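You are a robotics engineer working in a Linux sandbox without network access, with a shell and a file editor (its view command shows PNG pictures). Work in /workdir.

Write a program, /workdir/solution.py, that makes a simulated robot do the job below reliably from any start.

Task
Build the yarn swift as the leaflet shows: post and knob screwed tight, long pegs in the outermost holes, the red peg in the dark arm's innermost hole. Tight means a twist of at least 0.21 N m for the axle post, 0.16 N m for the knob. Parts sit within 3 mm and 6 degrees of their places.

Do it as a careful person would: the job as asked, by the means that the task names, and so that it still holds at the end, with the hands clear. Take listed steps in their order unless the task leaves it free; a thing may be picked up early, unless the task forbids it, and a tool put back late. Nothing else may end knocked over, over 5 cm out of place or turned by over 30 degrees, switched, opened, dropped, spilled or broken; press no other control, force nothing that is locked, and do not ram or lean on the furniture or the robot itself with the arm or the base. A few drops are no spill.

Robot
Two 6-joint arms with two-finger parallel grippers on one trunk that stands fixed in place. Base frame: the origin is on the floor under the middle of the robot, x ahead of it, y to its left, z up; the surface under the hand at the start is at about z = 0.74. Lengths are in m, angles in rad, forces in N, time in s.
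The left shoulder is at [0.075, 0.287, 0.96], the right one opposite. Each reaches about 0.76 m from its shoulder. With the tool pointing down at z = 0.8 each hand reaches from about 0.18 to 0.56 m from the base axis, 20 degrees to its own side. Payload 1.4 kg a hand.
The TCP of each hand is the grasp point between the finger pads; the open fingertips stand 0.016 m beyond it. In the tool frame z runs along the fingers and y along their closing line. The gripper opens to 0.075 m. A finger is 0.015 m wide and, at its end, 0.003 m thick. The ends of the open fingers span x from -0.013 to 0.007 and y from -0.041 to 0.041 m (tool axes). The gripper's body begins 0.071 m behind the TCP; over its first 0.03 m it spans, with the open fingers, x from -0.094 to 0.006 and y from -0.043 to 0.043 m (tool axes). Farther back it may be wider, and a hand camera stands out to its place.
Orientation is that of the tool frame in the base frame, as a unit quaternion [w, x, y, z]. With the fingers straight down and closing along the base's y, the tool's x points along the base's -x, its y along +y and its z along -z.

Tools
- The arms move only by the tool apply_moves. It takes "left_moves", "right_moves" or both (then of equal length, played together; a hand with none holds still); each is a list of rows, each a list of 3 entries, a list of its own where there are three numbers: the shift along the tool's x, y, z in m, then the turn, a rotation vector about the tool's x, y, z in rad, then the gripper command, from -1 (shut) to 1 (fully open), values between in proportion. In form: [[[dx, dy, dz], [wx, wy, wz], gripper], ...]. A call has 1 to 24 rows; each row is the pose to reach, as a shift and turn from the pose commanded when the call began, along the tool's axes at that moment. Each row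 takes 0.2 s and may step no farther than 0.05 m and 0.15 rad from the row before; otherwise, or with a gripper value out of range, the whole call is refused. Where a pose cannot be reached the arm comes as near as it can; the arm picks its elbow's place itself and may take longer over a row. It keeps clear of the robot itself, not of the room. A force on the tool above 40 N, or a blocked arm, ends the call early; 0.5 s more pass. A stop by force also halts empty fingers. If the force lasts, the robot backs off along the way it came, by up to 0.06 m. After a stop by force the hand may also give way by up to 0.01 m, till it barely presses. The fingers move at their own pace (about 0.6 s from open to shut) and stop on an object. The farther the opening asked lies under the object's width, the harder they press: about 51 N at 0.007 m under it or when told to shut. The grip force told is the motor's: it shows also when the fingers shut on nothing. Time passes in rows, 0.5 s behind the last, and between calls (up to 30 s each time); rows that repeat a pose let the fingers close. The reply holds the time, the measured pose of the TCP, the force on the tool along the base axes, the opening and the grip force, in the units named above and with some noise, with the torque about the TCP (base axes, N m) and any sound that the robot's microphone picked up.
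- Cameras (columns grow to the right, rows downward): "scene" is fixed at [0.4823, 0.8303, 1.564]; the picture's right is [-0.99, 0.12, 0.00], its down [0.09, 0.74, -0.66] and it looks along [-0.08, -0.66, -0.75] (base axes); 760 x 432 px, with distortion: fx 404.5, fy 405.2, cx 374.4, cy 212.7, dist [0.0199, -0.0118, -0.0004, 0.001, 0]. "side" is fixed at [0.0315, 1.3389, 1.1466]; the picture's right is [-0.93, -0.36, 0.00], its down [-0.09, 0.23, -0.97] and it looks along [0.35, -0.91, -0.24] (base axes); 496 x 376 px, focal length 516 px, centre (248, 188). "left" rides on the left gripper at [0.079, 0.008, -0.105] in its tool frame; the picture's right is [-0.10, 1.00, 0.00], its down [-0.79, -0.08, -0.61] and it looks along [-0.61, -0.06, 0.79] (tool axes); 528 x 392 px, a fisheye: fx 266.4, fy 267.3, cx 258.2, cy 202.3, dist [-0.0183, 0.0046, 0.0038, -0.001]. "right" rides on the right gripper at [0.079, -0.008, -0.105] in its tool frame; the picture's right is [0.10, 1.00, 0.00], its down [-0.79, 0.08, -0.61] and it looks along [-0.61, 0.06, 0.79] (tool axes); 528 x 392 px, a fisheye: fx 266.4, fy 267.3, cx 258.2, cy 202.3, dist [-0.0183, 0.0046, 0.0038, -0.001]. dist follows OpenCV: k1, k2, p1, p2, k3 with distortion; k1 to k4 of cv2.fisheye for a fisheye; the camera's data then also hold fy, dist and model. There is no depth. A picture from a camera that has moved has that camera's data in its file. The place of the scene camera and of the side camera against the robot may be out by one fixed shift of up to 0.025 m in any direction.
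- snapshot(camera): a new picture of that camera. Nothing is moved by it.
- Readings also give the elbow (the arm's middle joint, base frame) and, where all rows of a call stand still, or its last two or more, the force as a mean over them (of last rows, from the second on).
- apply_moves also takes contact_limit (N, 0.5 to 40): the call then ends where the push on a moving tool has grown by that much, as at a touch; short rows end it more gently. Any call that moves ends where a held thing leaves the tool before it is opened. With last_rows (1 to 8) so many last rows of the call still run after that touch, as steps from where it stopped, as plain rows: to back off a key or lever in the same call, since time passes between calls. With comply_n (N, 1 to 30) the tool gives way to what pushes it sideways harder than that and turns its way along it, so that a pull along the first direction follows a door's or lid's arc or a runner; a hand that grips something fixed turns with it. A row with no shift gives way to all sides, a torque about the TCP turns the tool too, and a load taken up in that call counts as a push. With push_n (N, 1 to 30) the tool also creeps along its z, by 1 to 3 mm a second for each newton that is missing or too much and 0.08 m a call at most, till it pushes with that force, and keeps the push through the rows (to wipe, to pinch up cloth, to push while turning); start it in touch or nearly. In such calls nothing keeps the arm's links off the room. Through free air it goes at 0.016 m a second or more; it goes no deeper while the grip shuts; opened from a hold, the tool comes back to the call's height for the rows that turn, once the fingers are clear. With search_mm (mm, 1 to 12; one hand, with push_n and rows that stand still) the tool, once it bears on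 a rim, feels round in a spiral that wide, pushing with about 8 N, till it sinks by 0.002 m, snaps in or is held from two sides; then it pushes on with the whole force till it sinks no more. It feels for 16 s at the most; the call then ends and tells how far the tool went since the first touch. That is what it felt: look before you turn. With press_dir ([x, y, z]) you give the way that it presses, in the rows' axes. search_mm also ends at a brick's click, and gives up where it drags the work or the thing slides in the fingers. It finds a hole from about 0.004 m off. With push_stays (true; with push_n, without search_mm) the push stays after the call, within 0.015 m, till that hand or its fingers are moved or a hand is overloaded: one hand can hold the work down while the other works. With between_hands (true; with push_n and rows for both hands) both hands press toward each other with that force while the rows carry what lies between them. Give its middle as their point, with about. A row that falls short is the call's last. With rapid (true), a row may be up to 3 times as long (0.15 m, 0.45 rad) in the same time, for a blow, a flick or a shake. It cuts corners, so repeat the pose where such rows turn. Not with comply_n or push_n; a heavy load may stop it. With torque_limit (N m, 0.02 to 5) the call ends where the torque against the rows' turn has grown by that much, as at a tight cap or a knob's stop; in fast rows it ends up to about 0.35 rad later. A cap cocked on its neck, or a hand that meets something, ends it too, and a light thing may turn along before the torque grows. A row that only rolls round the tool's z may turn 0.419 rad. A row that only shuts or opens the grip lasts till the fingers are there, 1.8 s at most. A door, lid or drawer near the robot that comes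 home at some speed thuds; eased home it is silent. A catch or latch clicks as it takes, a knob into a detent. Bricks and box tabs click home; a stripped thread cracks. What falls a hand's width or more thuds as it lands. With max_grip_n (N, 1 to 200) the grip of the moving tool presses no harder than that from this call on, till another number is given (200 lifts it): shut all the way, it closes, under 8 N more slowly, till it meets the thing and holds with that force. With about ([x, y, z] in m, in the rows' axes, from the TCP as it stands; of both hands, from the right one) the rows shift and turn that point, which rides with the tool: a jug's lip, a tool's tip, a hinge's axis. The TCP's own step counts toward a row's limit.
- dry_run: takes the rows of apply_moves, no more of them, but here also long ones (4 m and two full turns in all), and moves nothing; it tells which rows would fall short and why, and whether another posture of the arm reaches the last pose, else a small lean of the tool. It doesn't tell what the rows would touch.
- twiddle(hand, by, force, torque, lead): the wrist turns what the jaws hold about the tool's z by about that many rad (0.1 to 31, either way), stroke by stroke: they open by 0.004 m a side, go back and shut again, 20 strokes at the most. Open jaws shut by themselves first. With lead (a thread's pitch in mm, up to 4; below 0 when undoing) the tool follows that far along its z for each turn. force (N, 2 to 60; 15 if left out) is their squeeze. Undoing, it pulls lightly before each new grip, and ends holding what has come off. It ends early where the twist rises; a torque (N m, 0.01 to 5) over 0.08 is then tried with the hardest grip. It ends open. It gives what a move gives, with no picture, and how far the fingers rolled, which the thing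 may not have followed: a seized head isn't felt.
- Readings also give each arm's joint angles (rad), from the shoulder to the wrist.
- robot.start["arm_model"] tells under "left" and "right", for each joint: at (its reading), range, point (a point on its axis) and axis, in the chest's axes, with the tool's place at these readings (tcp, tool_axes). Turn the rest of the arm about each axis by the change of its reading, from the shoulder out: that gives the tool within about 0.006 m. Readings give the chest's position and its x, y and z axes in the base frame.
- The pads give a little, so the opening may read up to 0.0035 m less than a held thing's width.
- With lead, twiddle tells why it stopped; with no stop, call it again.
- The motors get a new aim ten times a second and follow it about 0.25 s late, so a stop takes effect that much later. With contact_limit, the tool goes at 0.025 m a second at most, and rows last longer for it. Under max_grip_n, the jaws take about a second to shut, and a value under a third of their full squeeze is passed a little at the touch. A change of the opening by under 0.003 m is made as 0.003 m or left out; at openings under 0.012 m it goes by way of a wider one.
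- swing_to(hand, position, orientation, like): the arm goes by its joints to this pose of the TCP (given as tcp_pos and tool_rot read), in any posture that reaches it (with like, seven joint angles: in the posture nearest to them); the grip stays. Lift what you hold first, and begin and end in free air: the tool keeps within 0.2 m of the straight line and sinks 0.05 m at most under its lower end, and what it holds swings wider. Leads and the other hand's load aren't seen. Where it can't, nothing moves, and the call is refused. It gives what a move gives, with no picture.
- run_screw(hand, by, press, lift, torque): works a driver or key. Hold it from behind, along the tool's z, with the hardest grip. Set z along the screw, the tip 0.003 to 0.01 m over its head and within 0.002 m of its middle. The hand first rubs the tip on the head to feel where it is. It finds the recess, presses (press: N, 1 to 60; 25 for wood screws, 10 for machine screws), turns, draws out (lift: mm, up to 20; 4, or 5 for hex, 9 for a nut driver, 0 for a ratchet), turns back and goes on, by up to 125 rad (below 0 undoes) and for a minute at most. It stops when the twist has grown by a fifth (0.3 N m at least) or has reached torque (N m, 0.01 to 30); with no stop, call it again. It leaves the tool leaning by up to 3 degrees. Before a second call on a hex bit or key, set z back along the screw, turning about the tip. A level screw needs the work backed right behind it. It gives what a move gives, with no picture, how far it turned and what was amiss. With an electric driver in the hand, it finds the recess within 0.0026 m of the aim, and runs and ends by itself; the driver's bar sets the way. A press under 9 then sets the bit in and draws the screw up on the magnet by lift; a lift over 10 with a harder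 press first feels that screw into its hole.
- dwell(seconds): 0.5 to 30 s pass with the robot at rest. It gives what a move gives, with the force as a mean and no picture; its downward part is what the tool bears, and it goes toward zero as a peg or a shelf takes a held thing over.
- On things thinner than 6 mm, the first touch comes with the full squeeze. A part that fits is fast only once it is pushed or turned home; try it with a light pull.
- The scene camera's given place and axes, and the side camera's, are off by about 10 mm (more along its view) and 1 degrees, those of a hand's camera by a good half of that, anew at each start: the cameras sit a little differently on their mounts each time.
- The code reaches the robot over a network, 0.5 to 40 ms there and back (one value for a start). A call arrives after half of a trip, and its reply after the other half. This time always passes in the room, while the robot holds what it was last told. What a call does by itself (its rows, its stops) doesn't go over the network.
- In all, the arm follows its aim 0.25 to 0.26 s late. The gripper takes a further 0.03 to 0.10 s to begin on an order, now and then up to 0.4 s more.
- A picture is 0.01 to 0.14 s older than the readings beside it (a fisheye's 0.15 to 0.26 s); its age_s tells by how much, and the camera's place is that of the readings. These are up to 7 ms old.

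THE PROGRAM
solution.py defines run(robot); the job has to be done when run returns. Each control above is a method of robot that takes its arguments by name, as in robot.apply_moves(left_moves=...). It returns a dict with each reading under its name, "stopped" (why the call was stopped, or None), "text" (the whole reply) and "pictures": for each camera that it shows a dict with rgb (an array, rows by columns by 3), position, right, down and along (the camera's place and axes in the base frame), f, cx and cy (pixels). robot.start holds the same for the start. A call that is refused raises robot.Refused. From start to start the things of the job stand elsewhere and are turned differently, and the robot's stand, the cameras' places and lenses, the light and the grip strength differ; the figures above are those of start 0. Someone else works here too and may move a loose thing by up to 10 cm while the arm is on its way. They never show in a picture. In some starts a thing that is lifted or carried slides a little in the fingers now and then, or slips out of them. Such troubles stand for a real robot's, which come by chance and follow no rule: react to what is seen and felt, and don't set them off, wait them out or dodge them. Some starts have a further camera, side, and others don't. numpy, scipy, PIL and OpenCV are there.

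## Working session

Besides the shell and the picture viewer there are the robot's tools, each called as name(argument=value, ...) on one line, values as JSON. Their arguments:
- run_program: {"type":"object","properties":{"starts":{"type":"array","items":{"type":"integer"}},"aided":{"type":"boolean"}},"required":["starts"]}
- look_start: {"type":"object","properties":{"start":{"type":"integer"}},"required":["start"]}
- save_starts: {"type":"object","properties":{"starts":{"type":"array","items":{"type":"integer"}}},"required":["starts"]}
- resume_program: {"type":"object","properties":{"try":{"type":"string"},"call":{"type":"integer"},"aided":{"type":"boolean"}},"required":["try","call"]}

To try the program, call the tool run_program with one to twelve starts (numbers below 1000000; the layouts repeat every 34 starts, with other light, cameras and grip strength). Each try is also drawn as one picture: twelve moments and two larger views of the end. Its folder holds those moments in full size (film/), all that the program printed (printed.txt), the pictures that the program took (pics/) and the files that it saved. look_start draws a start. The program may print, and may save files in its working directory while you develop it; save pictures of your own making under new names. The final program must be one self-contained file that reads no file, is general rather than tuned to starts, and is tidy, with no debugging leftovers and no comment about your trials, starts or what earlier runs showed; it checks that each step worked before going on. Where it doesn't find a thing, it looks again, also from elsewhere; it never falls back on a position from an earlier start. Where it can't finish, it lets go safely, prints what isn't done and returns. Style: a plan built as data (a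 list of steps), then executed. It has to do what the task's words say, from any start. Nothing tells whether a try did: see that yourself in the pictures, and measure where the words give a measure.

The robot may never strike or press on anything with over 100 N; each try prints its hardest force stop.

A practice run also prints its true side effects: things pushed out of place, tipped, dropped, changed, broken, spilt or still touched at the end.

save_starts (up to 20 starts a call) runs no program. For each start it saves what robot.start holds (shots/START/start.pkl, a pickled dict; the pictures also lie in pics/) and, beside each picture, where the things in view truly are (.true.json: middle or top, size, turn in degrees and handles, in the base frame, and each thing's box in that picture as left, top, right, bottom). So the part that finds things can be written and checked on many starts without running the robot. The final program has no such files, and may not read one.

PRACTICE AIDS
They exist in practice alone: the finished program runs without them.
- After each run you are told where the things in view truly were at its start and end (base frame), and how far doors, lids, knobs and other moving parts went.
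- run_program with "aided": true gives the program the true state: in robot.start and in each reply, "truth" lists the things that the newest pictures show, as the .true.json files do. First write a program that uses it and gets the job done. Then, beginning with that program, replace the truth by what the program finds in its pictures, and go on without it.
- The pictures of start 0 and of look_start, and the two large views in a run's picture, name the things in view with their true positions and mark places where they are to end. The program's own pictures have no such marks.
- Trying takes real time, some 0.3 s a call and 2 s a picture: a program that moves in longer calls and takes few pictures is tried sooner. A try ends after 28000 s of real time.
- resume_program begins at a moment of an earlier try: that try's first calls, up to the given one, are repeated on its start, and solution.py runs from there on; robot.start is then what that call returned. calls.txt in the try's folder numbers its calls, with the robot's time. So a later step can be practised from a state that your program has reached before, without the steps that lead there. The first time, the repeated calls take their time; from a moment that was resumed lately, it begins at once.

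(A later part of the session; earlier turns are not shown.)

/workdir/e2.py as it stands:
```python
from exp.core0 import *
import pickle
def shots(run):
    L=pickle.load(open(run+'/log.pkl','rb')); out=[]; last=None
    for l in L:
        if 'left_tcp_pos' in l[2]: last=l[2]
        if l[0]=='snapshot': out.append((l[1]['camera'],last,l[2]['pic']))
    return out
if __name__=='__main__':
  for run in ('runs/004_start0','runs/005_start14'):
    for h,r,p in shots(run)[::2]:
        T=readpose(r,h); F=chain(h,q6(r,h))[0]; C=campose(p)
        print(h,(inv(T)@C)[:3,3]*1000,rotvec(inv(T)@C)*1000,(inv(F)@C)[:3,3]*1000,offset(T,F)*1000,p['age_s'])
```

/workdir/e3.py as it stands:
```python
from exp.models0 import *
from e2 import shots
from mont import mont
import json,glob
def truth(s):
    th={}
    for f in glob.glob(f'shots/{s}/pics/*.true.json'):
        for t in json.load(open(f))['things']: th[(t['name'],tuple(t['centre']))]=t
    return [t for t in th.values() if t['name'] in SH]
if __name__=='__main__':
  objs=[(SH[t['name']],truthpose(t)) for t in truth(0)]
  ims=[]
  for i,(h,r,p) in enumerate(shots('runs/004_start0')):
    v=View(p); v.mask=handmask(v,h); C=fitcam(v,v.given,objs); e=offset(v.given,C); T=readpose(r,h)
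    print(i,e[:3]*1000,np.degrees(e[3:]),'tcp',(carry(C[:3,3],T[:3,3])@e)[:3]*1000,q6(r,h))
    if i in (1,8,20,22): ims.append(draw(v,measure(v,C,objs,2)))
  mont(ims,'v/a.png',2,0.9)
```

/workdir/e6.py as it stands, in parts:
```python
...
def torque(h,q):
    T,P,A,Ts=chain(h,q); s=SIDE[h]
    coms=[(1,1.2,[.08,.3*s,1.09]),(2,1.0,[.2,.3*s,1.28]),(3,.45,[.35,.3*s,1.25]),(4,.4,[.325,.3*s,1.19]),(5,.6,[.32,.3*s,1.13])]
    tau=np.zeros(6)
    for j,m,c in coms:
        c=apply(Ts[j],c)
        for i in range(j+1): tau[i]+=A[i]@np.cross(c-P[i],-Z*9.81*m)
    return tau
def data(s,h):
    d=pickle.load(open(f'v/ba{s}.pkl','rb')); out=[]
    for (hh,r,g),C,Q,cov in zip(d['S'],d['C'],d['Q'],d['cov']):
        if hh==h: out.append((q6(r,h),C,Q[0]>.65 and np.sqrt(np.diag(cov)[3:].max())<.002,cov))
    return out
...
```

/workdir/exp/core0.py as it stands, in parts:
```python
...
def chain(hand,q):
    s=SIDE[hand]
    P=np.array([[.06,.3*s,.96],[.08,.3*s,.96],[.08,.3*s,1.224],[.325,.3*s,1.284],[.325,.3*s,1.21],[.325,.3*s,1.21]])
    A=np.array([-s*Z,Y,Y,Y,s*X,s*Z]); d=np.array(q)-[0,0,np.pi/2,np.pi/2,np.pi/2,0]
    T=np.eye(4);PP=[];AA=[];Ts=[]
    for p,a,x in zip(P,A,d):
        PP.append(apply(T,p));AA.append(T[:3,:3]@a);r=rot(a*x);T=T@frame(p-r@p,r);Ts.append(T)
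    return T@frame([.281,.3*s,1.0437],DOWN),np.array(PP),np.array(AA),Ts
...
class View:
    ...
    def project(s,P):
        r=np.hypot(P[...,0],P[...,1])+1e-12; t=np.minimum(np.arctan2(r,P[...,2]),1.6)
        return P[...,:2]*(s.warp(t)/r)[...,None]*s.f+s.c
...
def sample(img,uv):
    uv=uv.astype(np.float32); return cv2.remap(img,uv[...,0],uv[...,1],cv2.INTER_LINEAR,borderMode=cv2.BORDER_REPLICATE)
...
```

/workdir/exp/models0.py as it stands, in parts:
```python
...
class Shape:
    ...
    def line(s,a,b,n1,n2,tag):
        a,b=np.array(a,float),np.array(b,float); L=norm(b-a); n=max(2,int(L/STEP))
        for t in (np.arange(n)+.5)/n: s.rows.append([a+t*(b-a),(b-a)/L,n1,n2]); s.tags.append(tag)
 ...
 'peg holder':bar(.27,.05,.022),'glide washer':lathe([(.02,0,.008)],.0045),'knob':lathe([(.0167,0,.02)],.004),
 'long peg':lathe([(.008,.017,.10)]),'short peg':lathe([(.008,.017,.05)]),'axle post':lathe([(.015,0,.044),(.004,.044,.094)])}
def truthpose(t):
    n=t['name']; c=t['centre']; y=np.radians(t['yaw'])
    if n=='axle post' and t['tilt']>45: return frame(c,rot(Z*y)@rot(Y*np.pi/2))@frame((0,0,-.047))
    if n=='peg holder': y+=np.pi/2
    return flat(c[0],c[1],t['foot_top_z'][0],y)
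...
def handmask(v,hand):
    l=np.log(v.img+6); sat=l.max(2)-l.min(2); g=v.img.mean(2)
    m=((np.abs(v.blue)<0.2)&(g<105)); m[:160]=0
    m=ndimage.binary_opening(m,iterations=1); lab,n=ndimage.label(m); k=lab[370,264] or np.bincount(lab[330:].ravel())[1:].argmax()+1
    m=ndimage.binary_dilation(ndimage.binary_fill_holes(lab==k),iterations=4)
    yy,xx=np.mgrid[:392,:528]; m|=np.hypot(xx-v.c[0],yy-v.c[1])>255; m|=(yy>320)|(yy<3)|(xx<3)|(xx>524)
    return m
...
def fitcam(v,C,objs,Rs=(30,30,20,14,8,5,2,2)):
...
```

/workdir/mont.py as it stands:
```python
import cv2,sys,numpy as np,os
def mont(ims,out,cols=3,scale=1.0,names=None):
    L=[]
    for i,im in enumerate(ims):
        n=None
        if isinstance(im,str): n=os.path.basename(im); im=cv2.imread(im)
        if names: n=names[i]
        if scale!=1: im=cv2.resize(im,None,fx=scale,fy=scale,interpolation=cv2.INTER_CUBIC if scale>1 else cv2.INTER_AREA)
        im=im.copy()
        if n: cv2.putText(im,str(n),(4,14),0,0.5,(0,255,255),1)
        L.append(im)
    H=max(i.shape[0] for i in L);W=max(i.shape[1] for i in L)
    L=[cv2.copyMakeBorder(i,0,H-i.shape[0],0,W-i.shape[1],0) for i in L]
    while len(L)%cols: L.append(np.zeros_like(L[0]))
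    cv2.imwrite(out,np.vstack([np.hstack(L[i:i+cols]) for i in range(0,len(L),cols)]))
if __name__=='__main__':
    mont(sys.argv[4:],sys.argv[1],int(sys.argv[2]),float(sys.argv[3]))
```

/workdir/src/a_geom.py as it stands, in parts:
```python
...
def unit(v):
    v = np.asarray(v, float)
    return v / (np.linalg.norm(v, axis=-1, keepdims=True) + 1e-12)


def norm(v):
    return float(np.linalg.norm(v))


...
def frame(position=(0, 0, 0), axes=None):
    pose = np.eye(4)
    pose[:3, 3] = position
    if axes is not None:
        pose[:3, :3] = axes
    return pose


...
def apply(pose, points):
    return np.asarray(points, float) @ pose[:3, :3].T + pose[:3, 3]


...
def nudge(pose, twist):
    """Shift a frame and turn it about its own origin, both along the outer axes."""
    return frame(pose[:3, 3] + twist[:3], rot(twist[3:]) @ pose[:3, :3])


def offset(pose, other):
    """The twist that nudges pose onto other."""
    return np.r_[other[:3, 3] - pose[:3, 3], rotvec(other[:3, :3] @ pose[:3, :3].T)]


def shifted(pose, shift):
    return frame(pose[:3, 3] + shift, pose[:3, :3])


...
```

View /workdir/v/a.png

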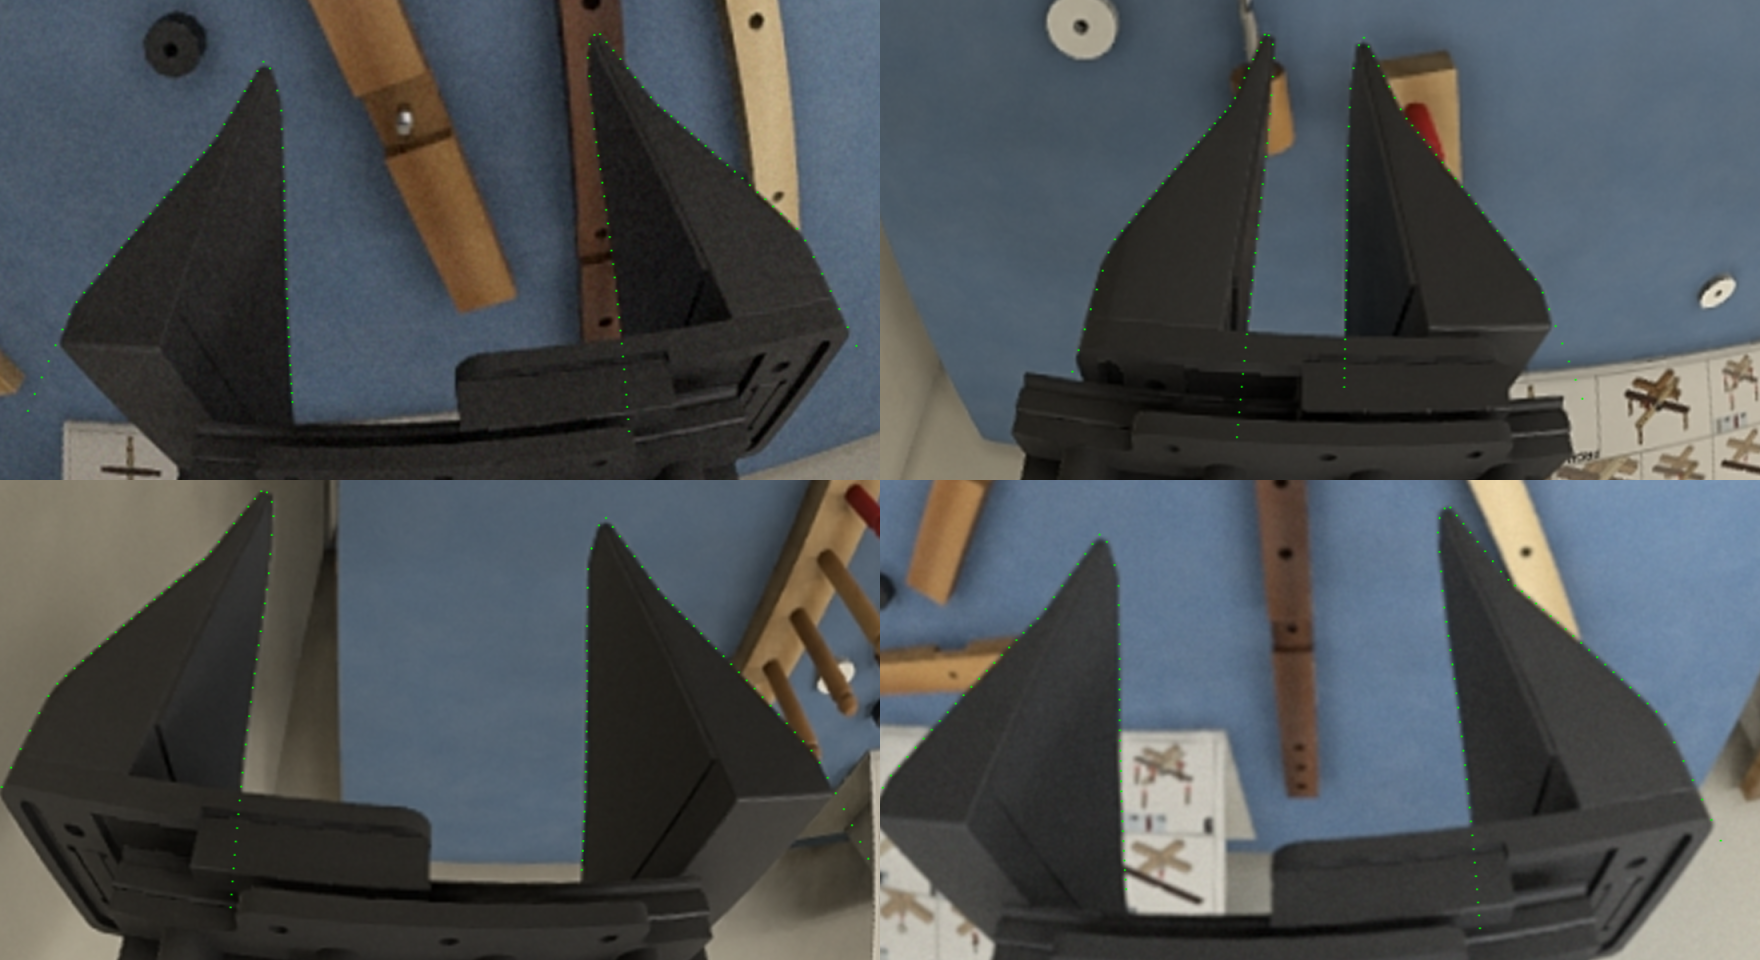

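```bash
cd /workdir; cat > e8.py <<'E'
from e6 import *
Xv,MT=pickle.load(open('v/fingers.pkl','rb'))
def fit(s,h,feat,n,prior,verbose=False):
    D=[d for d in data(s,h) if d[2]]; taus=[torque(h,d[0]) for d in D]
    def res(x):
        M=nudge(MT[s,h],x[:6])
        return np.r_[np.concatenate([offset(feat(x[6:],h,d[0],t)@M,d[1])*([1000]*3+[200]*3) for d,t in zip(D,taus)]),x[:6]*([1000]*3+[300]*3),x[6:]*prior]
    r=least_squares(res,np.zeros(6+n),loss='soft_l1'); E=res(r.x)[:6*len(D)].reshape(-1,6)
    return r.x,E.std(0)*([1]*3+[57.3/200]*3)
def f1(x,h,q,t): return chain(h,q+x[:6]+np.r_[0,x[6:10],0]*t)[0]
def f2(x,h,q,t): return frame(x[10:13],rot(x[13:16]))@f1(x,h,q,t)
def f3(x,h,q,t): return f1(x,h,q,t)@frame(x[10:13],rot(x[13:16]))
def f4(x,h,q,t):
    T=f1(x,h,q,t); T[:3,3]=chain(h,q+x[10:16]+np.r_[0,x[6:10],0]*t)[0][:3,3]; return T
def f5(x,h,q,t): return chain(h,q+x[:6]+np.r_[0,x[6:10],0]*t+x[10:16]*np.sin(q)+x[16:22]*np.cos(q))[0]
if __name__=='__main__':
  for s in (0,2,7):
    for h in SIDE:
        D=[d for d in data(s,h) if d[2]]
        E=np.array([offset(chain(h,d[0])[0],d[1]@inv(MT[s,h])) for d in D])*([1000]*3+[57.3]*3); print(s,h,'mean',E.mean(0),'std',E.std(0))
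        for f,n in ((f1,10),(f2,16),(f3,16),(f4,16),(f5,22)):
            x,rms=fit(s,h,f,n,5); print('  ',f.__name__,np.round(rms,2),np.round(x[:3]*1000,1),np.round(x[6:]*57.3,2) if f in (f1,f5) else '')
E
python3 e8.py
```

```text
0 left mean [ 0.058  0.1   -0.296  1.037  1.405 -0.257] std [1.775 2.9   1.885 0.705 0.661 0.295]
   f1 [1.98 2.34 0.99 0.4  0.61 0.15] [ 1.5  0.4 -0.4] [ 0.54  2.28 -2.93  1.64  1.35  0.12 -0.11  0.23  0.7  -0.66]
   f2 [1.85 1.19 0.77 0.3  0.59 0.15] [ 0.4  0.1 -0.6] 
   f3 [1.98 2.34 0.99 0.4  0.61 0.15] [ 0. -0. -0.] 
   f4 [1.85 2.33 1.11 0.38 0.56 0.15] [ 1.6 -0.  -1.3] 
   f5 [1.9  1.55 0.92 0.39 0.59 0.28] [-0.1  0.2 -0. ] [ 0.18  0.99 -3.52  1.18  4.67  0.04 -0.15  0.51  0.55 -7.43 -1.22  1.25 -0.61  0.58 -3.3   0.33  0.32  1.14 -0.3   0.19  4.3   0.12]
0 right mean [-2.774  5.806  3.662  1.848 -3.536  2.001] std [2.22  3.265 4.648 0.819 0.809 0.275]
   f1 [2.4  3.46 1.31 0.26 0.45 0.21] [ 1.7  0.1 -9.8] [ 0.38 -4.51  9.92 -6.63 -1.09 -1.55  0.25 -0.97  0.92 -2.06]
   f2 [0.69 0.66 0.46 0.08 0.12 0.16] [ 0.4  0.4 -1.5] 
   f3 [2.54 3.47 1.2  0.26 0.44 0.21] [ 0. -0. -0.] 
   f4 [0.88 3.8  1.24 0.19 0.19 0.17] [ 0.3  0.3 -3.6] 
   f5 [1.41 3.1  1.52 0.25 0.45 0.28] [ 1.4  0.5 -6.4] [  0.87  -8.58  14.03 -11.07  -3.86  -1.74   0.62  -1.25  -1.75 -11.92   0.6   -3.15  -3.02   3.34   2.83   0.02  -0.84   2.13   1.29   6.35   4.69   0.21]
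2 left mean [-0.481  1.331 -1.697 -2.994  2.515  4.078] std [2.36  5.12  3.376 1.477 1.101 0.688]
   f1 [2.1  3.84 1.16 0.44 0.43 0.18] [-0.1 -0.3 -0.4] [-1.75  2.8  -4.99  2.6  -2.89  2.9  -0.13  0.56  0.15  2.51]
   f2 [0.52 0.78 0.49 0.18 0.13 0.16] [ 0.1 -0.2 -0.2] 
   f3 [2.07 3.86 1.16 0.44 0.43 0.18] [ 0. -0.  0.] 
   f4 [1.71 3.63 1.28 0.44 0.24 0.17] [ 3.6 -0.  -0.1] 
   f5 [1.6  2.29 0.95 0.45 0.4  0.48] [-1.4  0.1  1.5] [ 0.   -0.68 -3.41 -0.8  -1.99  3.45  0.06  0.59  0.67 -3.82 -1.51  0.34 -2.09  3.64 -0.96  0.8  -1.81  1.88 -0.68  1.68  3.25 -0.49]
2 right mean [ 0.248 -5.049 -2.549 -1.837  2.031  0.284] std [2.285 3.129 2.129 0.768 0.573 0.228]
   f1 [1.43 2.93 1.19 0.31 0.26 0.14] [-3.1  0.7  2.2] [-0.33  1.79 -6.97  2.92  0.78 -0.78 -0.08  1.05 -0.19  0.91]
   f2 [0.54 0.7  0.46 0.09 0.09 0.14] [-0.2  0.1 -1.6] 
   f3 [1.5  2.93 1.15 0.31 0.26 0.15] [-0.  0.  0.] 
   f4 [1.09 2.71 0.62 0.24 0.13 0.15] [0.3 0.  2.4] 
   f5 [0.81 1.54 1.05 0.26 0.25 0.36] [-1.4  0.1  2.3] [  0.21   7.56 -10.55   5.38  -3.34  -0.91  -0.63   1.24   3.08  -7.51  -1.29   4.3    1.9   -0.37   4.16   0.31  -0.01  -2.57  -1.45  -5.44   4.11   0.23]
7 left mean [-0.185  1.095  1.234  0.584 -0.679 -0.818] std [1.445 0.945 0.765 0.294 0.257 0.262]
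   f1 [0.54 0.74 0.75 0.27 0.13 0.19] [ 0.7  0.3 -0.8] [ 0.21 -0.69  0.59 -0.61  0.44 -0.8   0.05 -0.05  0.7   1.8 ]
   f2 [0.47 0.72 0.51 0.12 0.13 0.18] [ 0.3  0.1 -1.4] 
   f3 [0.54 0.74 0.75 0.27 0.13 0.19] [ 0.  0. -0.] 
   f4 [0.55 0.69 0.76 0.27 0.13 0.19] [ 0.7  0.  -0.8] 
   f5 [0.44 0.73 0.64 0.26 0.12 0.19] [ 0.7  0.1 -1.3] [-0.46  0.65  0.11 -1.27 -5.81 -0.98 -0.23  0.09  0.73 10.03  0.13  2.07 -0.03  0.37  6.32 -0.09  0.66  0.03  0.13  0.26 -4.08  0.19]
7 right mean [-1.96   1.657  1.188  0.183 -1.27   4.172] std [2.118 1.681 1.38  1.075 0.565 0.212]
   f1 [0.98 1.97 0.57 0.22 0.17 0.18] [ 1.2  0.4 -0.3] [ 0.36 -1.64  2.53 -1.62 -0.55 -3.94  0.09 -0.3   1.09  0.06]
   f2 [0.51 0.61 0.43 0.09 0.11 0.17] [-0.1  0.4 -0.8] 
   f3 [0.98 1.97 0.57 0.22 0.17 0.18] [ 0. -0. -0.] 
   f4 [0.75 1.64 0.54 0.18 0.13 0.18] [ 0.5 -0.2 -0.3] 
   f5 [0.81 1.1  0.73 0.18 0.18 0.22] [ 0.9  0.6 -0.4] [-0.47 -8.03  8.56 -3.55  4.01 -3.8   0.5  -0.77 -0.73 -0.19  0.98 -2.41 -3.62  0.66 -4.55 -0.11  0.44  4.34  1.02  3.55  0.32 -0.2 ]
```

```bash
cd /workdir; cat > e9.py <<'E'
from e8 import *
for s in (0,2,7):
    for h in SIDE:
        sd=SIDE[h]; d=pickle.load(open(f'v/ba{s}.pkl','rb')); D=[]; prev=None; dirs=np.zeros(6)
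        for (hh,r,g),C,Q,cov in zip(d['S'],d['C'],d['Q'],d['cov']):
            if hh!=h: continue
            q=q6(r,h)
            if prev is not None: dirs=np.where(np.abs(q-prev)>.008,np.sign(q-prev),dirs)
            prev=q
            if Q[0]>.75 and np.sqrt(np.diag(cov)[3:].max())<.002: D.append((q,C,dirs.copy(),torque(h,q)))
        def model(x,q,dr,t):
            dq=x[:6]+np.r_[0,x[6:10],0]*t+x[16:22]*dr+np.r_[0,0,0,x[22:24],0]*np.tanh(t/.03)
            return nudge(frame((.06,.3*sd,.9)),x[10:16])@frame((-.06,-.3*sd,-.9))@chain(h,q+dq)[0]
        def res(x):
            M=shifted(MT[s,h],[0,0,-.0007])
            return np.r_[np.concatenate([offset(model(x,d[0],d[2],d[3])@M,d[1])*([1000]*3+[250]*3) for d in D]),x*10]
        r=least_squares(res,np.zeros(24),loss='soft_l1',f_scale=.4); x=r.x; E=res(x)[:6*len(D)].reshape(-1,6)
        print(s,h,len(D),'rms',np.round(1.48*np.median(np.abs(E),0)*([1]*3+[57.3/250]*3),2),'off',np.round(x[:6]*57.3,2),'k',np.round(x[6:10]*57.3,2),'base',np.round(x[10:13]*1000,1),np.round(x[13:16]*57.3,2),'dir',np.round(x[16:22]*57.3,2),np.round(x[22:]*57.3,2))
E
python3 e9.py
```

```text
0 left 77 rms [0.39 0.44 0.33 0.11 0.09 0.08] off [ 0.02 -0.41 -0.08  1.6   1.15 -0.42] k [0.07 0.09 0.37 0.46] base [ 9.1 -2.8 -2.9] [-0.   -0.68 -0.02] dir [-0.11 -0.02 -0.01 -0.01 -0.06 -0.02] [0.07 0.04]
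0 right 53 rms [0.48 0.51 0.36 0.14 0.12 0.08] off [-0.26 -0.06 -0.68 -3.98 -1.44 -2.34] k [0.05 0.12 0.3  0.98] base [-16.1   1.1  -0.4] [-0.13 -0.69 -0.26] dir [-0.1  -0.06 -0.05  0.03 -0.02 -0.02] [0.06 0.03]
2 left 78 rms [0.37 0.51 0.42 0.07 0.09 0.09] off [-0.46  0.17 -0.3   2.91 -2.85  3.67] k [ 0.06 -0.    0.66  0.61] base [11.4  5.6 -4.5] [-0.01 -0.92  0.46] dir [-0.12 -0.05  0.    0.01 -0.04 -0.05] [0.08 0.1 ]
2 right 56 rms [0.38 0.35 0.35 0.05 0.07 0.09] off [ 0.08  0.1  -0.29  3.17  0.88 -0.38] k [ 0.05 -0.04  0.46  0.57] base [10.9  0.8 -6.4] [ 0.14 -0.77  0.08] dir [-0.13 -0.04  0.   -0.02 -0.05 -0.02] [0.14 0.06]
7 left 77 rms [0.52 0.38 0.33 0.1  0.15 0.11] off [ 0.04  0.44 -0.47 -0.6   0.54 -0.97] k [0.05 0.1  0.1  1.23] base [-1.3 -0.9 -0.3] [-0.18 -0.96 -0.04] dir [-0.12 -0.04 -0.   -0.02 -0.02 -0.02] [0.18 0.08]
7 right 55 rms [0.45 0.33 0.48 0.07 0.11 0.1 ] off [-0.07 -0.33 -0.21 -0.9  -0.8  -4.4 ] k [ 0.06 -0.03  0.48  0.56] base [-4.9  1.4 -3.1] [-0.02 -0.58 -0.07] dir [-0.11 -0.02 -0.01 -0.08 -0.06 -0.06] [0.1  0.05]
```

```bash
cd /workdir; cat > e10.py <<'E'
from exp.models0 import *
from e3 import truth
import pickle,collections
st=collections.defaultdict(list)
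for s in range(34):
    d=pickle.load(open(f'shots/{s}/start.pkl','rb')); th=truth(s); objs=[(SH[t['name']],truthpose(t)) for t in th]
    for h in SIDE:
        v=View(d['pictures'][h]); v.mask=handmask(v,h); C=fitcam(v,v.given,objs)
        l=np.log(v.img+6); tab=(v.blue>.25)&~v.mask
        ref=np.median(l[tab],0); f=lambda c:np.r_[c[...,2]-c[...,0]-(ref[2]-ref[0]),c[...,1]-c[...,0]-(ref[1]-ref[0]),c.mean()-ref.mean()]
        st['tableabs'].append([ref[2]-ref[0],ref[1]-ref[0],np.exp(ref.mean())]); st['hand'].append(f(np.median(l[350:370,220:300].reshape(-1,3),0)))
        for t,(sh,T) in zip(th,objs):
            n=t['name']; H=t['size'][2]
            P={'swift base':[[.08,0,.024],[-.08,0,.024]],'cross foot':[[.08,0,.024],[-.08,0,.024]],'dark arm':[[.04,0,.02],[-.1,0,.02]],'light arm':[[.08,0,.02],[-.08,0,.02]],'peg holder':[[.03,.018,.022],[.03,-.018,.022]],'glide washer':[[.012,0,.008],[-.012,0,.008]],'knob':[[.01,0,.02],[-.01,0,.02]],'long peg':[[0,0,.06]],'short peg':[[0,0,.04]],'axle post':[[0,0,.02]]}[n]
            Pc=apply(inv(C)@T,P)
            for uv,p in zip(v.project(Pc).round().astype(int),Pc):
                if 0<uv[0]<528 and 0<uv[1]<392 and not v.mask[uv[1],uv[0]] and norm(p)<.48: st[n].append(f(l[uv[1],uv[0]]))
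for k,a in st.items():
    a=np.array(a); print(k,len(a),*[np.round(np.percentile(a[:,i],[2,15,50,85,98]),2) for i in range(3)])
E
python3 e10.py
cat > e11.py <<'E'
from exp.models0 import *
from e3 import truth
from e2 import shots
from mont import mont
import pickle
# side-on rectified views of round parts
def rect(v,C,T,w,z0,z1,k=8000):
    eye=apply(inv(T),C[:3,3]); u=unit(np.cross(Z,eye))
    zz,uu=np.mgrid[z1:z0:-1/k,-w:w:1/k]; P=uu[...,None]*u+zz[...,None]*Z
    im=sample(v.rgb[...,::-1].copy(),v.project(apply(inv(C)@T,P)))
    im=(255*(im/255.)**.7).astype(np.uint8)
    for z in np.arange(0,z1,.01): y=int((z1-z)*k); cv2.line(im,(0,y),(25,y),(0,255,0),1); cv2.putText(im,str(round(z*1000)),(0,y-2),0,.4,(0,255,0))
    for x in np.arange(-.02,.021,.004): cv2.line(im,(int((x+w)*k),0),(int((x+w)*k),12),(0,255,0),1)
    cv2.putText(im,f'{np.degrees(np.arctan2(eye[2]-(z0+z1)/2,np.hypot(*eye[:2]))):.0f}',(150,30),0,.6,(0,255,255)); return im
th=truth(14); objs=[(SH[t['name']],truthpose(t)) for t in th]; S=shots('runs/005_start14'); ims=[]
for i,names in ((18,['long peg','short peg']),(22,['axle post']),(21,['axle post'])):
    h,r,p=S[i]; v=View(p); v.mask=handmask(v,h); C=fitcam(v,v.given,objs)
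    for t,(sh,T) in zip(th,objs):
        if t['name'] in names and (t['name']!='long peg' or .3<t['centre'][0]<.4): ims.append(rect(v,C,T,.022,-.005,.125))
mont(ims,'v/a.png',len(ims))
E
python3 e11.py
```

```text
tableabs 68 [0.26 0.28 0.31 0.36 0.39] [0.13 0.14 0.16 0.19 0.2 ] [ 88.88  98.33 104.   115.85 127.51]
hand 68 [-0.48 -0.42 -0.39 -0.37 -0.36] [-0.22 -0.2  -0.19 -0.18 -0.18] [-1.34 -1.04 -0.83 -0.71 -0.21]
swift base 48 [-1.13 -1.11 -1.07 -1.02 -0.91] [-0.52 -0.5  -0.48 -0.46 -0.43] [-0.26 -0.17 -0.08  0.03  0.12]
cross foot 61 [-1.09 -1.07 -1.03 -0.97 -0.87] [-0.47 -0.46 -0.43 -0.41 -0.39] [-0.08 -0.04  0.09  0.19  0.27]
knob 38 [-0.5  -0.4  -0.37 -0.34 -0.25] [-0.26 -0.19 -0.18 -0.16 -0.12] [-1.02 -0.83 -0.74 -0.59 -0.2 ]
glide washer 91 [-0.44 -0.44 -0.43 -0.41 -0.4 ] [-0.2  -0.2  -0.19 -0.19 -0.18] [0.49 0.54 0.63 0.68 0.73]
long peg 124 [-1.22 -1.17 -1.14 -1.11 -1.07] [-0.52 -0.5  -0.48 -0.46 -0.45] [-0.69 -0.55 -0.31 -0.14 -0.03]
short peg 42 [-1.66 -1.64 -1.59 -1.51 -1.2 ] [-1.4  -1.38 -1.33 -1.23 -0.9 ] [-1.   -0.89 -0.67 -0.51 -0.1 ]
axle post 30 [-1.17 -1.14 -1.08 -0.98 -0.53] [-0.5  -0.48 -0.45 -0.41 -0.23] [-0.22 -0.12  0.03  0.13  0.21]
peg holder 46 [-1.16 -1.05 -0.91 -0.89 -0.87] [-0.49 -0.44 -0.38 -0.37 -0.35] [-0.51 -0.17  0.05  0.17  0.28]
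dark arm 29 [-0.88 -0.84 -0.8  -0.75 -0.69] [-0.48 -0.46 -0.44 -0.42 -0.39] [-0.65 -0.61 -0.4  -0.31 -0.21]
light arm 6 [-0.74 -0.73 -0.69 -0.68 -0.67] [-0.3  -0.29 -0.28 -0.27 -0.27] [0.38 0.43 0.48 0.55 0.59]
```

View /workdir/v/a.png

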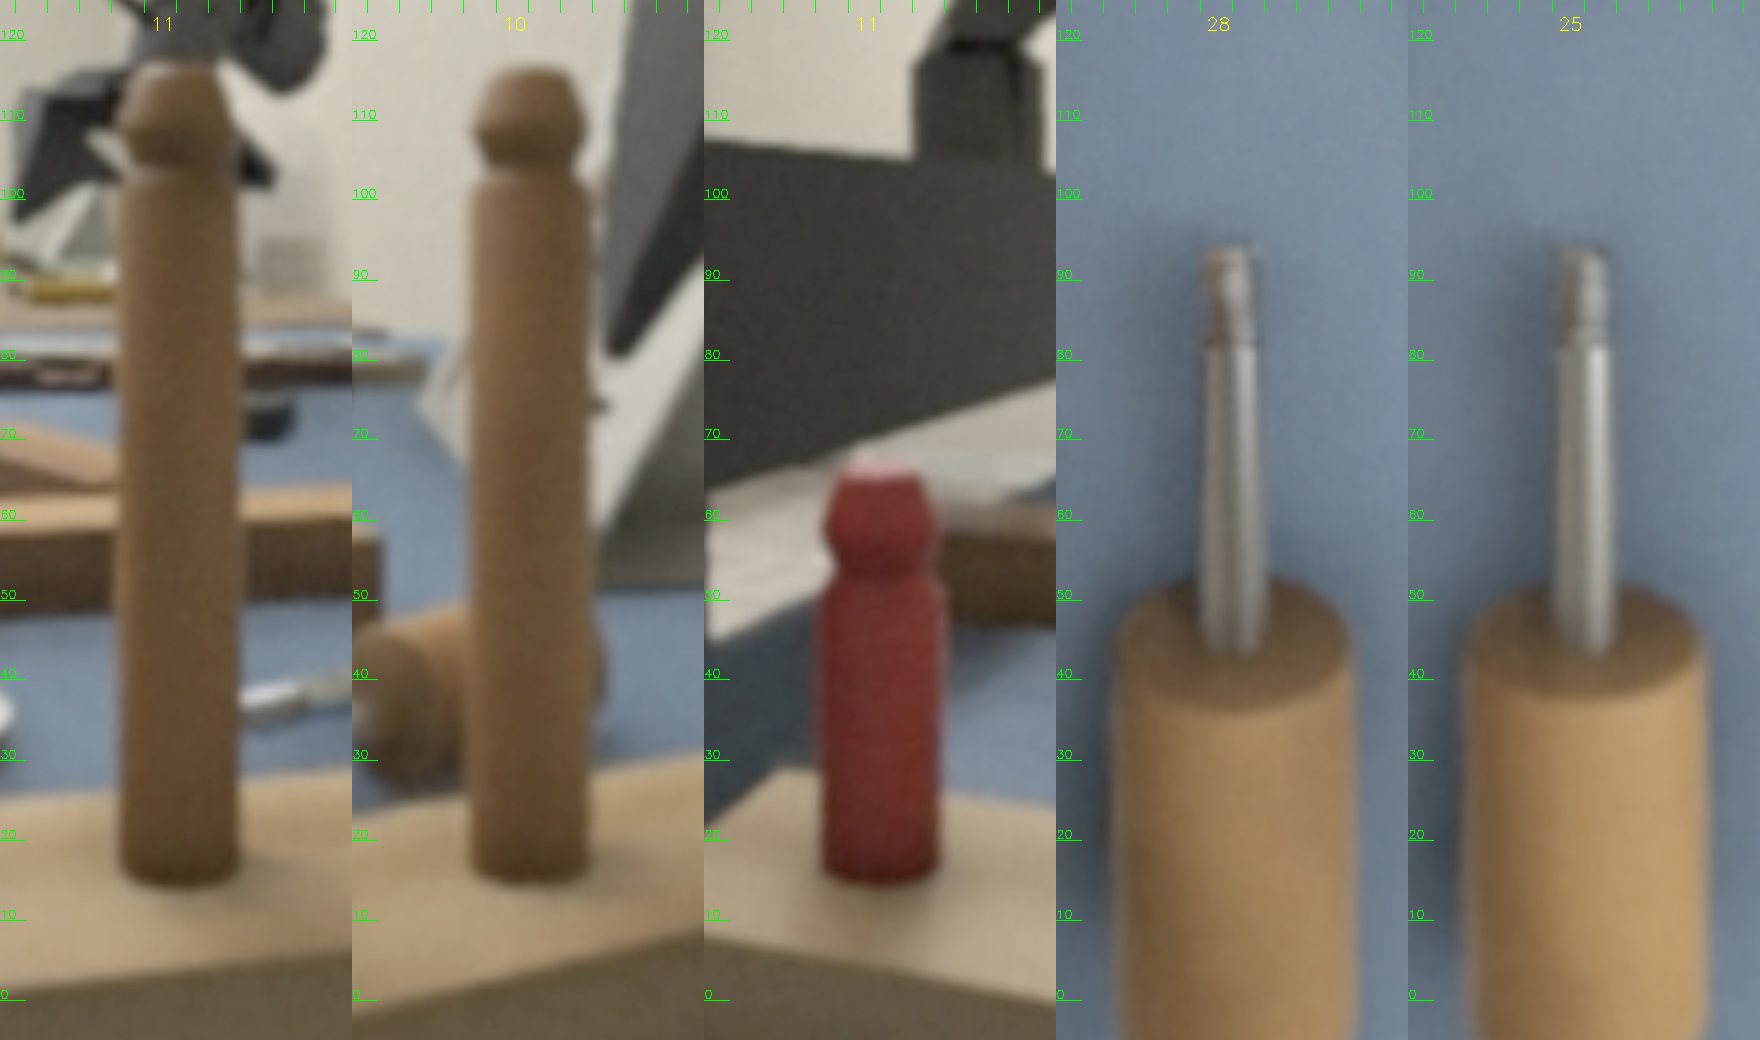

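```bash
cd /workdir && ls && ls src exp runs && cat src/a_geom.py && cat exp/core0.py
```

```text
e1.py
e10.py
e11.py
e2.py
e3.py
e4.py
e5.py
e6.py
e7.py
e8.py
e9.py
exp
k0.py
mont.py
pics
runs
shots
solution.py
src
start0
tab.py
v
exp:
__pycache__
base0.py
core0.py
models0.py

runs:
003_start14
004_start0
005_start14
006_start0
007_start9
008_start0
008_start2
008_start7

src:
__pycache__
a_geom.py
import math

import cv2
import numpy as np
from scipy import ndimage
from scipy.spatial.transform import Rotation

# ---------------------------------------------------------------- geometry

X, Y, Z = np.eye(3)
DOWN = np.diag([-1.0, 1.0, -1.0])


def unit(v):
    v = np.asarray(v, float)
    return v / (np.linalg.norm(v, axis=-1, keepdims=True) + 1e-12)


def norm(v):
    return float(np.linalg.norm(v))


def wrap(angle, period=2 * math.pi):
    return (angle + period / 2) % period - period / 2


def rot(vector):
    return cv2.Rodrigues(np.asarray(vector, float))[0]


def rotvec(matrix):
    return Rotation.from_matrix(matrix[:3, :3]).as_rotvec()


def frame(position=(0, 0, 0), axes=None):
    pose = np.eye(4)
    pose[:3, 3] = position
    if axes is not None:
        pose[:3, :3] = axes
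    return pose


def flat(x, y, z, yaw=0.0):
    return frame((x, y, z), rot(Z * yaw))


def inv(pose):
    return frame(-pose[:3, :3].T @ pose[:3, 3], pose[:3, :3].T)


def apply(pose, points):
    return np.asarray(points, float) @ pose[:3, :3].T + pose[:3, 3]


def heading(pose):
    return math.atan2(pose[1, 0], pose[0, 0])


def lean(pose):
    """Angle between a frame's z axis and the vertical."""
    return math.acos(min(1.0, max(-1.0, pose[2, 2])))


def nudge(pose, twist):
    """Shift a frame and turn it about its own origin, both along the outer axes."""
    return frame(pose[:3, 3] + twist[:3], rot(twist[3:]) @ pose[:3, :3])


def offset(pose, other):
    """The twist that nudges pose onto other."""
    return np.r_[other[:3, 3] - pose[:3, 3], rotvec(other[:3, :3] @ pose[:3, :3].T)]


def shifted(pose, shift):
    return frame(pose[:3, 3] + shift, pose[:3, :3])


def turned(pose, point, vector):
    """Turn a frame about a point."""
    turn = rot(vector)
    return frame(point + turn @ (pose[:3, 3] - point), turn @ pose[:3, :3])


def carry(source, target):
    """Matrix that restates a twist about one point as a twist about another."""
    x, y, z = np.asarray(target) - source
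    matrix = np.eye(6)
    matrix[:3, 3:] = [[0, z, -y], [-z, 0, x], [y, -x, 0]]
    return matrix


def tool_axes(yaw, tilt=0.0, roll=0.0):
    """Fingers down, swung forward by tilt toward the heading yaw, then rolled."""
    return rot(Z * yaw) @ rot(-Y * tilt) @ DOWN @ rot(Z * roll)
import sys; sys.path.insert(0,'/workdir/src')
from a_geom import *
np.set_printoptions(precision=3,suppress=True,linewidth=200)
SIDE={'left':1,'right':-1}
def chain(hand,q):
    s=SIDE[hand]
    P=np.array([[.06,.3*s,.96],[.08,.3*s,.96],[.08,.3*s,1.224],[.325,.3*s,1.284],[.325,.3*s,1.21],[.325,.3*s,1.21]])
    A=np.array([-s*Z,Y,Y,Y,s*X,s*Z]); d=np.array(q)-[0,0,np.pi/2,np.pi/2,np.pi/2,0]
    T=np.eye(4);PP=[];AA=[];Ts=[]
    for p,a,x in zip(P,A,d):
        PP.append(apply(T,p));AA.append(T[:3,:3]@a);r=rot(a*x);T=T@frame(p-r@p,r);Ts.append(T)
    return T@frame([.281,.3*s,1.0437],DOWN),np.array(PP),np.array(AA),Ts
def q6(r,h): q=r[h+'_joint angles']; return np.array(q[:2]+q[3:])
def readpose(r,h): q=r[h+'_tool_rot']; return frame(r[h+'_tcp_pos'],Rotation.from_quat(q[1:]+q[:1]).as_matrix())
def campose(p):
    R=np.array([p['right'],p['down'],p['along']]).T; u,_,v=np.linalg.svd(R); return frame(p['position'],u@v)
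class View:
    def __init__(s,p):
        s.rgb=p['rgb']; s.img=cv2.GaussianBlur(p['rgb'].astype(np.float32),(0,0),0.6)
        s.f=np.array([p['f'],p.get('fy',p['f'])]); s.c=np.array([p['cx'],p['cy']]); s.k=np.array(p['dist'][:4]); s.given=campose(p)
        l=np.log(s.img+6); s.blue=l[...,2]-l[...,0]
    def warp(s,t): t2=t*t; return t*(1+t2*(s.k[0]+t2*(s.k[1]+t2*(s.k[2]+t2*s.k[3]))))
    def project(s,P):
        r=np.hypot(P[...,0],P[...,1])+1e-12; t=np.minimum(np.arctan2(r,P[...,2]),1.6)
        return P[...,:2]*(s.warp(t)/r)[...,None]*s.f+s.c
    def rays(s,uv):
        m=(np.asarray(uv,float)-s.c)/s.f; d=np.hypot(m[...,0],m[...,1])+1e-12; t=d.copy()
        for _ in range(5): t=t+d-s.warp(t)
        return np.concatenate([m*(np.sin(t)/d)[...,None],np.cos(t)[...,None]],-1)
def sample(img,uv):
    uv=uv.astype(np.float32); return cv2.remap(img,uv[...,0],uv[...,1],cv2.INTER_LINEAR,borderMode=cv2.BORDER_REPLICATE)
LO=np.array([-2.58309,-1.53589,0.03491,-1.53589,0.03491,-2.05949]); HI=np.array([3.01942,2.05949,3.05433,1.53589,3.10669,2.05949])
def ik(hand,T):
    s=SIDE[hand]; W=T[:3,3]-0.1663*T[:3,2]-0.044*T[:3,0]-[.06,.3*s,.96]
    a=math.atan2(W[1],W[0]); R=rot(-Z*a)@T[:3,:3]; z=R[:,2]
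    b=math.asin(max(-1,min(1,z[1]))); phi=math.atan2(-z[0],-z[2])
    x=math.hypot(W[0],W[1])-0.02+0.074*math.sin(phi); h=W[2]+0.074*math.cos(phi)
    l1,l2=.264,math.hypot(.245,.06); c=(x*x+h*h-l1*l1-l2*l2)/(2*l1*l2)
    if abs(c)>1: return None
    e=math.acos(c); q2=math.atan2(x,h)-math.atan2(l2*math.sin(e),l1+l2*c); q4=e+math.atan2(.06,.245)
    M=(rot(Y*phi)@rot(X*b)).T@R@DOWN
    return np.array([-s*a,q2,q4,phi+np.pi-q2-q4,np.pi/2+s*b,s*math.atan2(M[1,0],M[0,0])])
```

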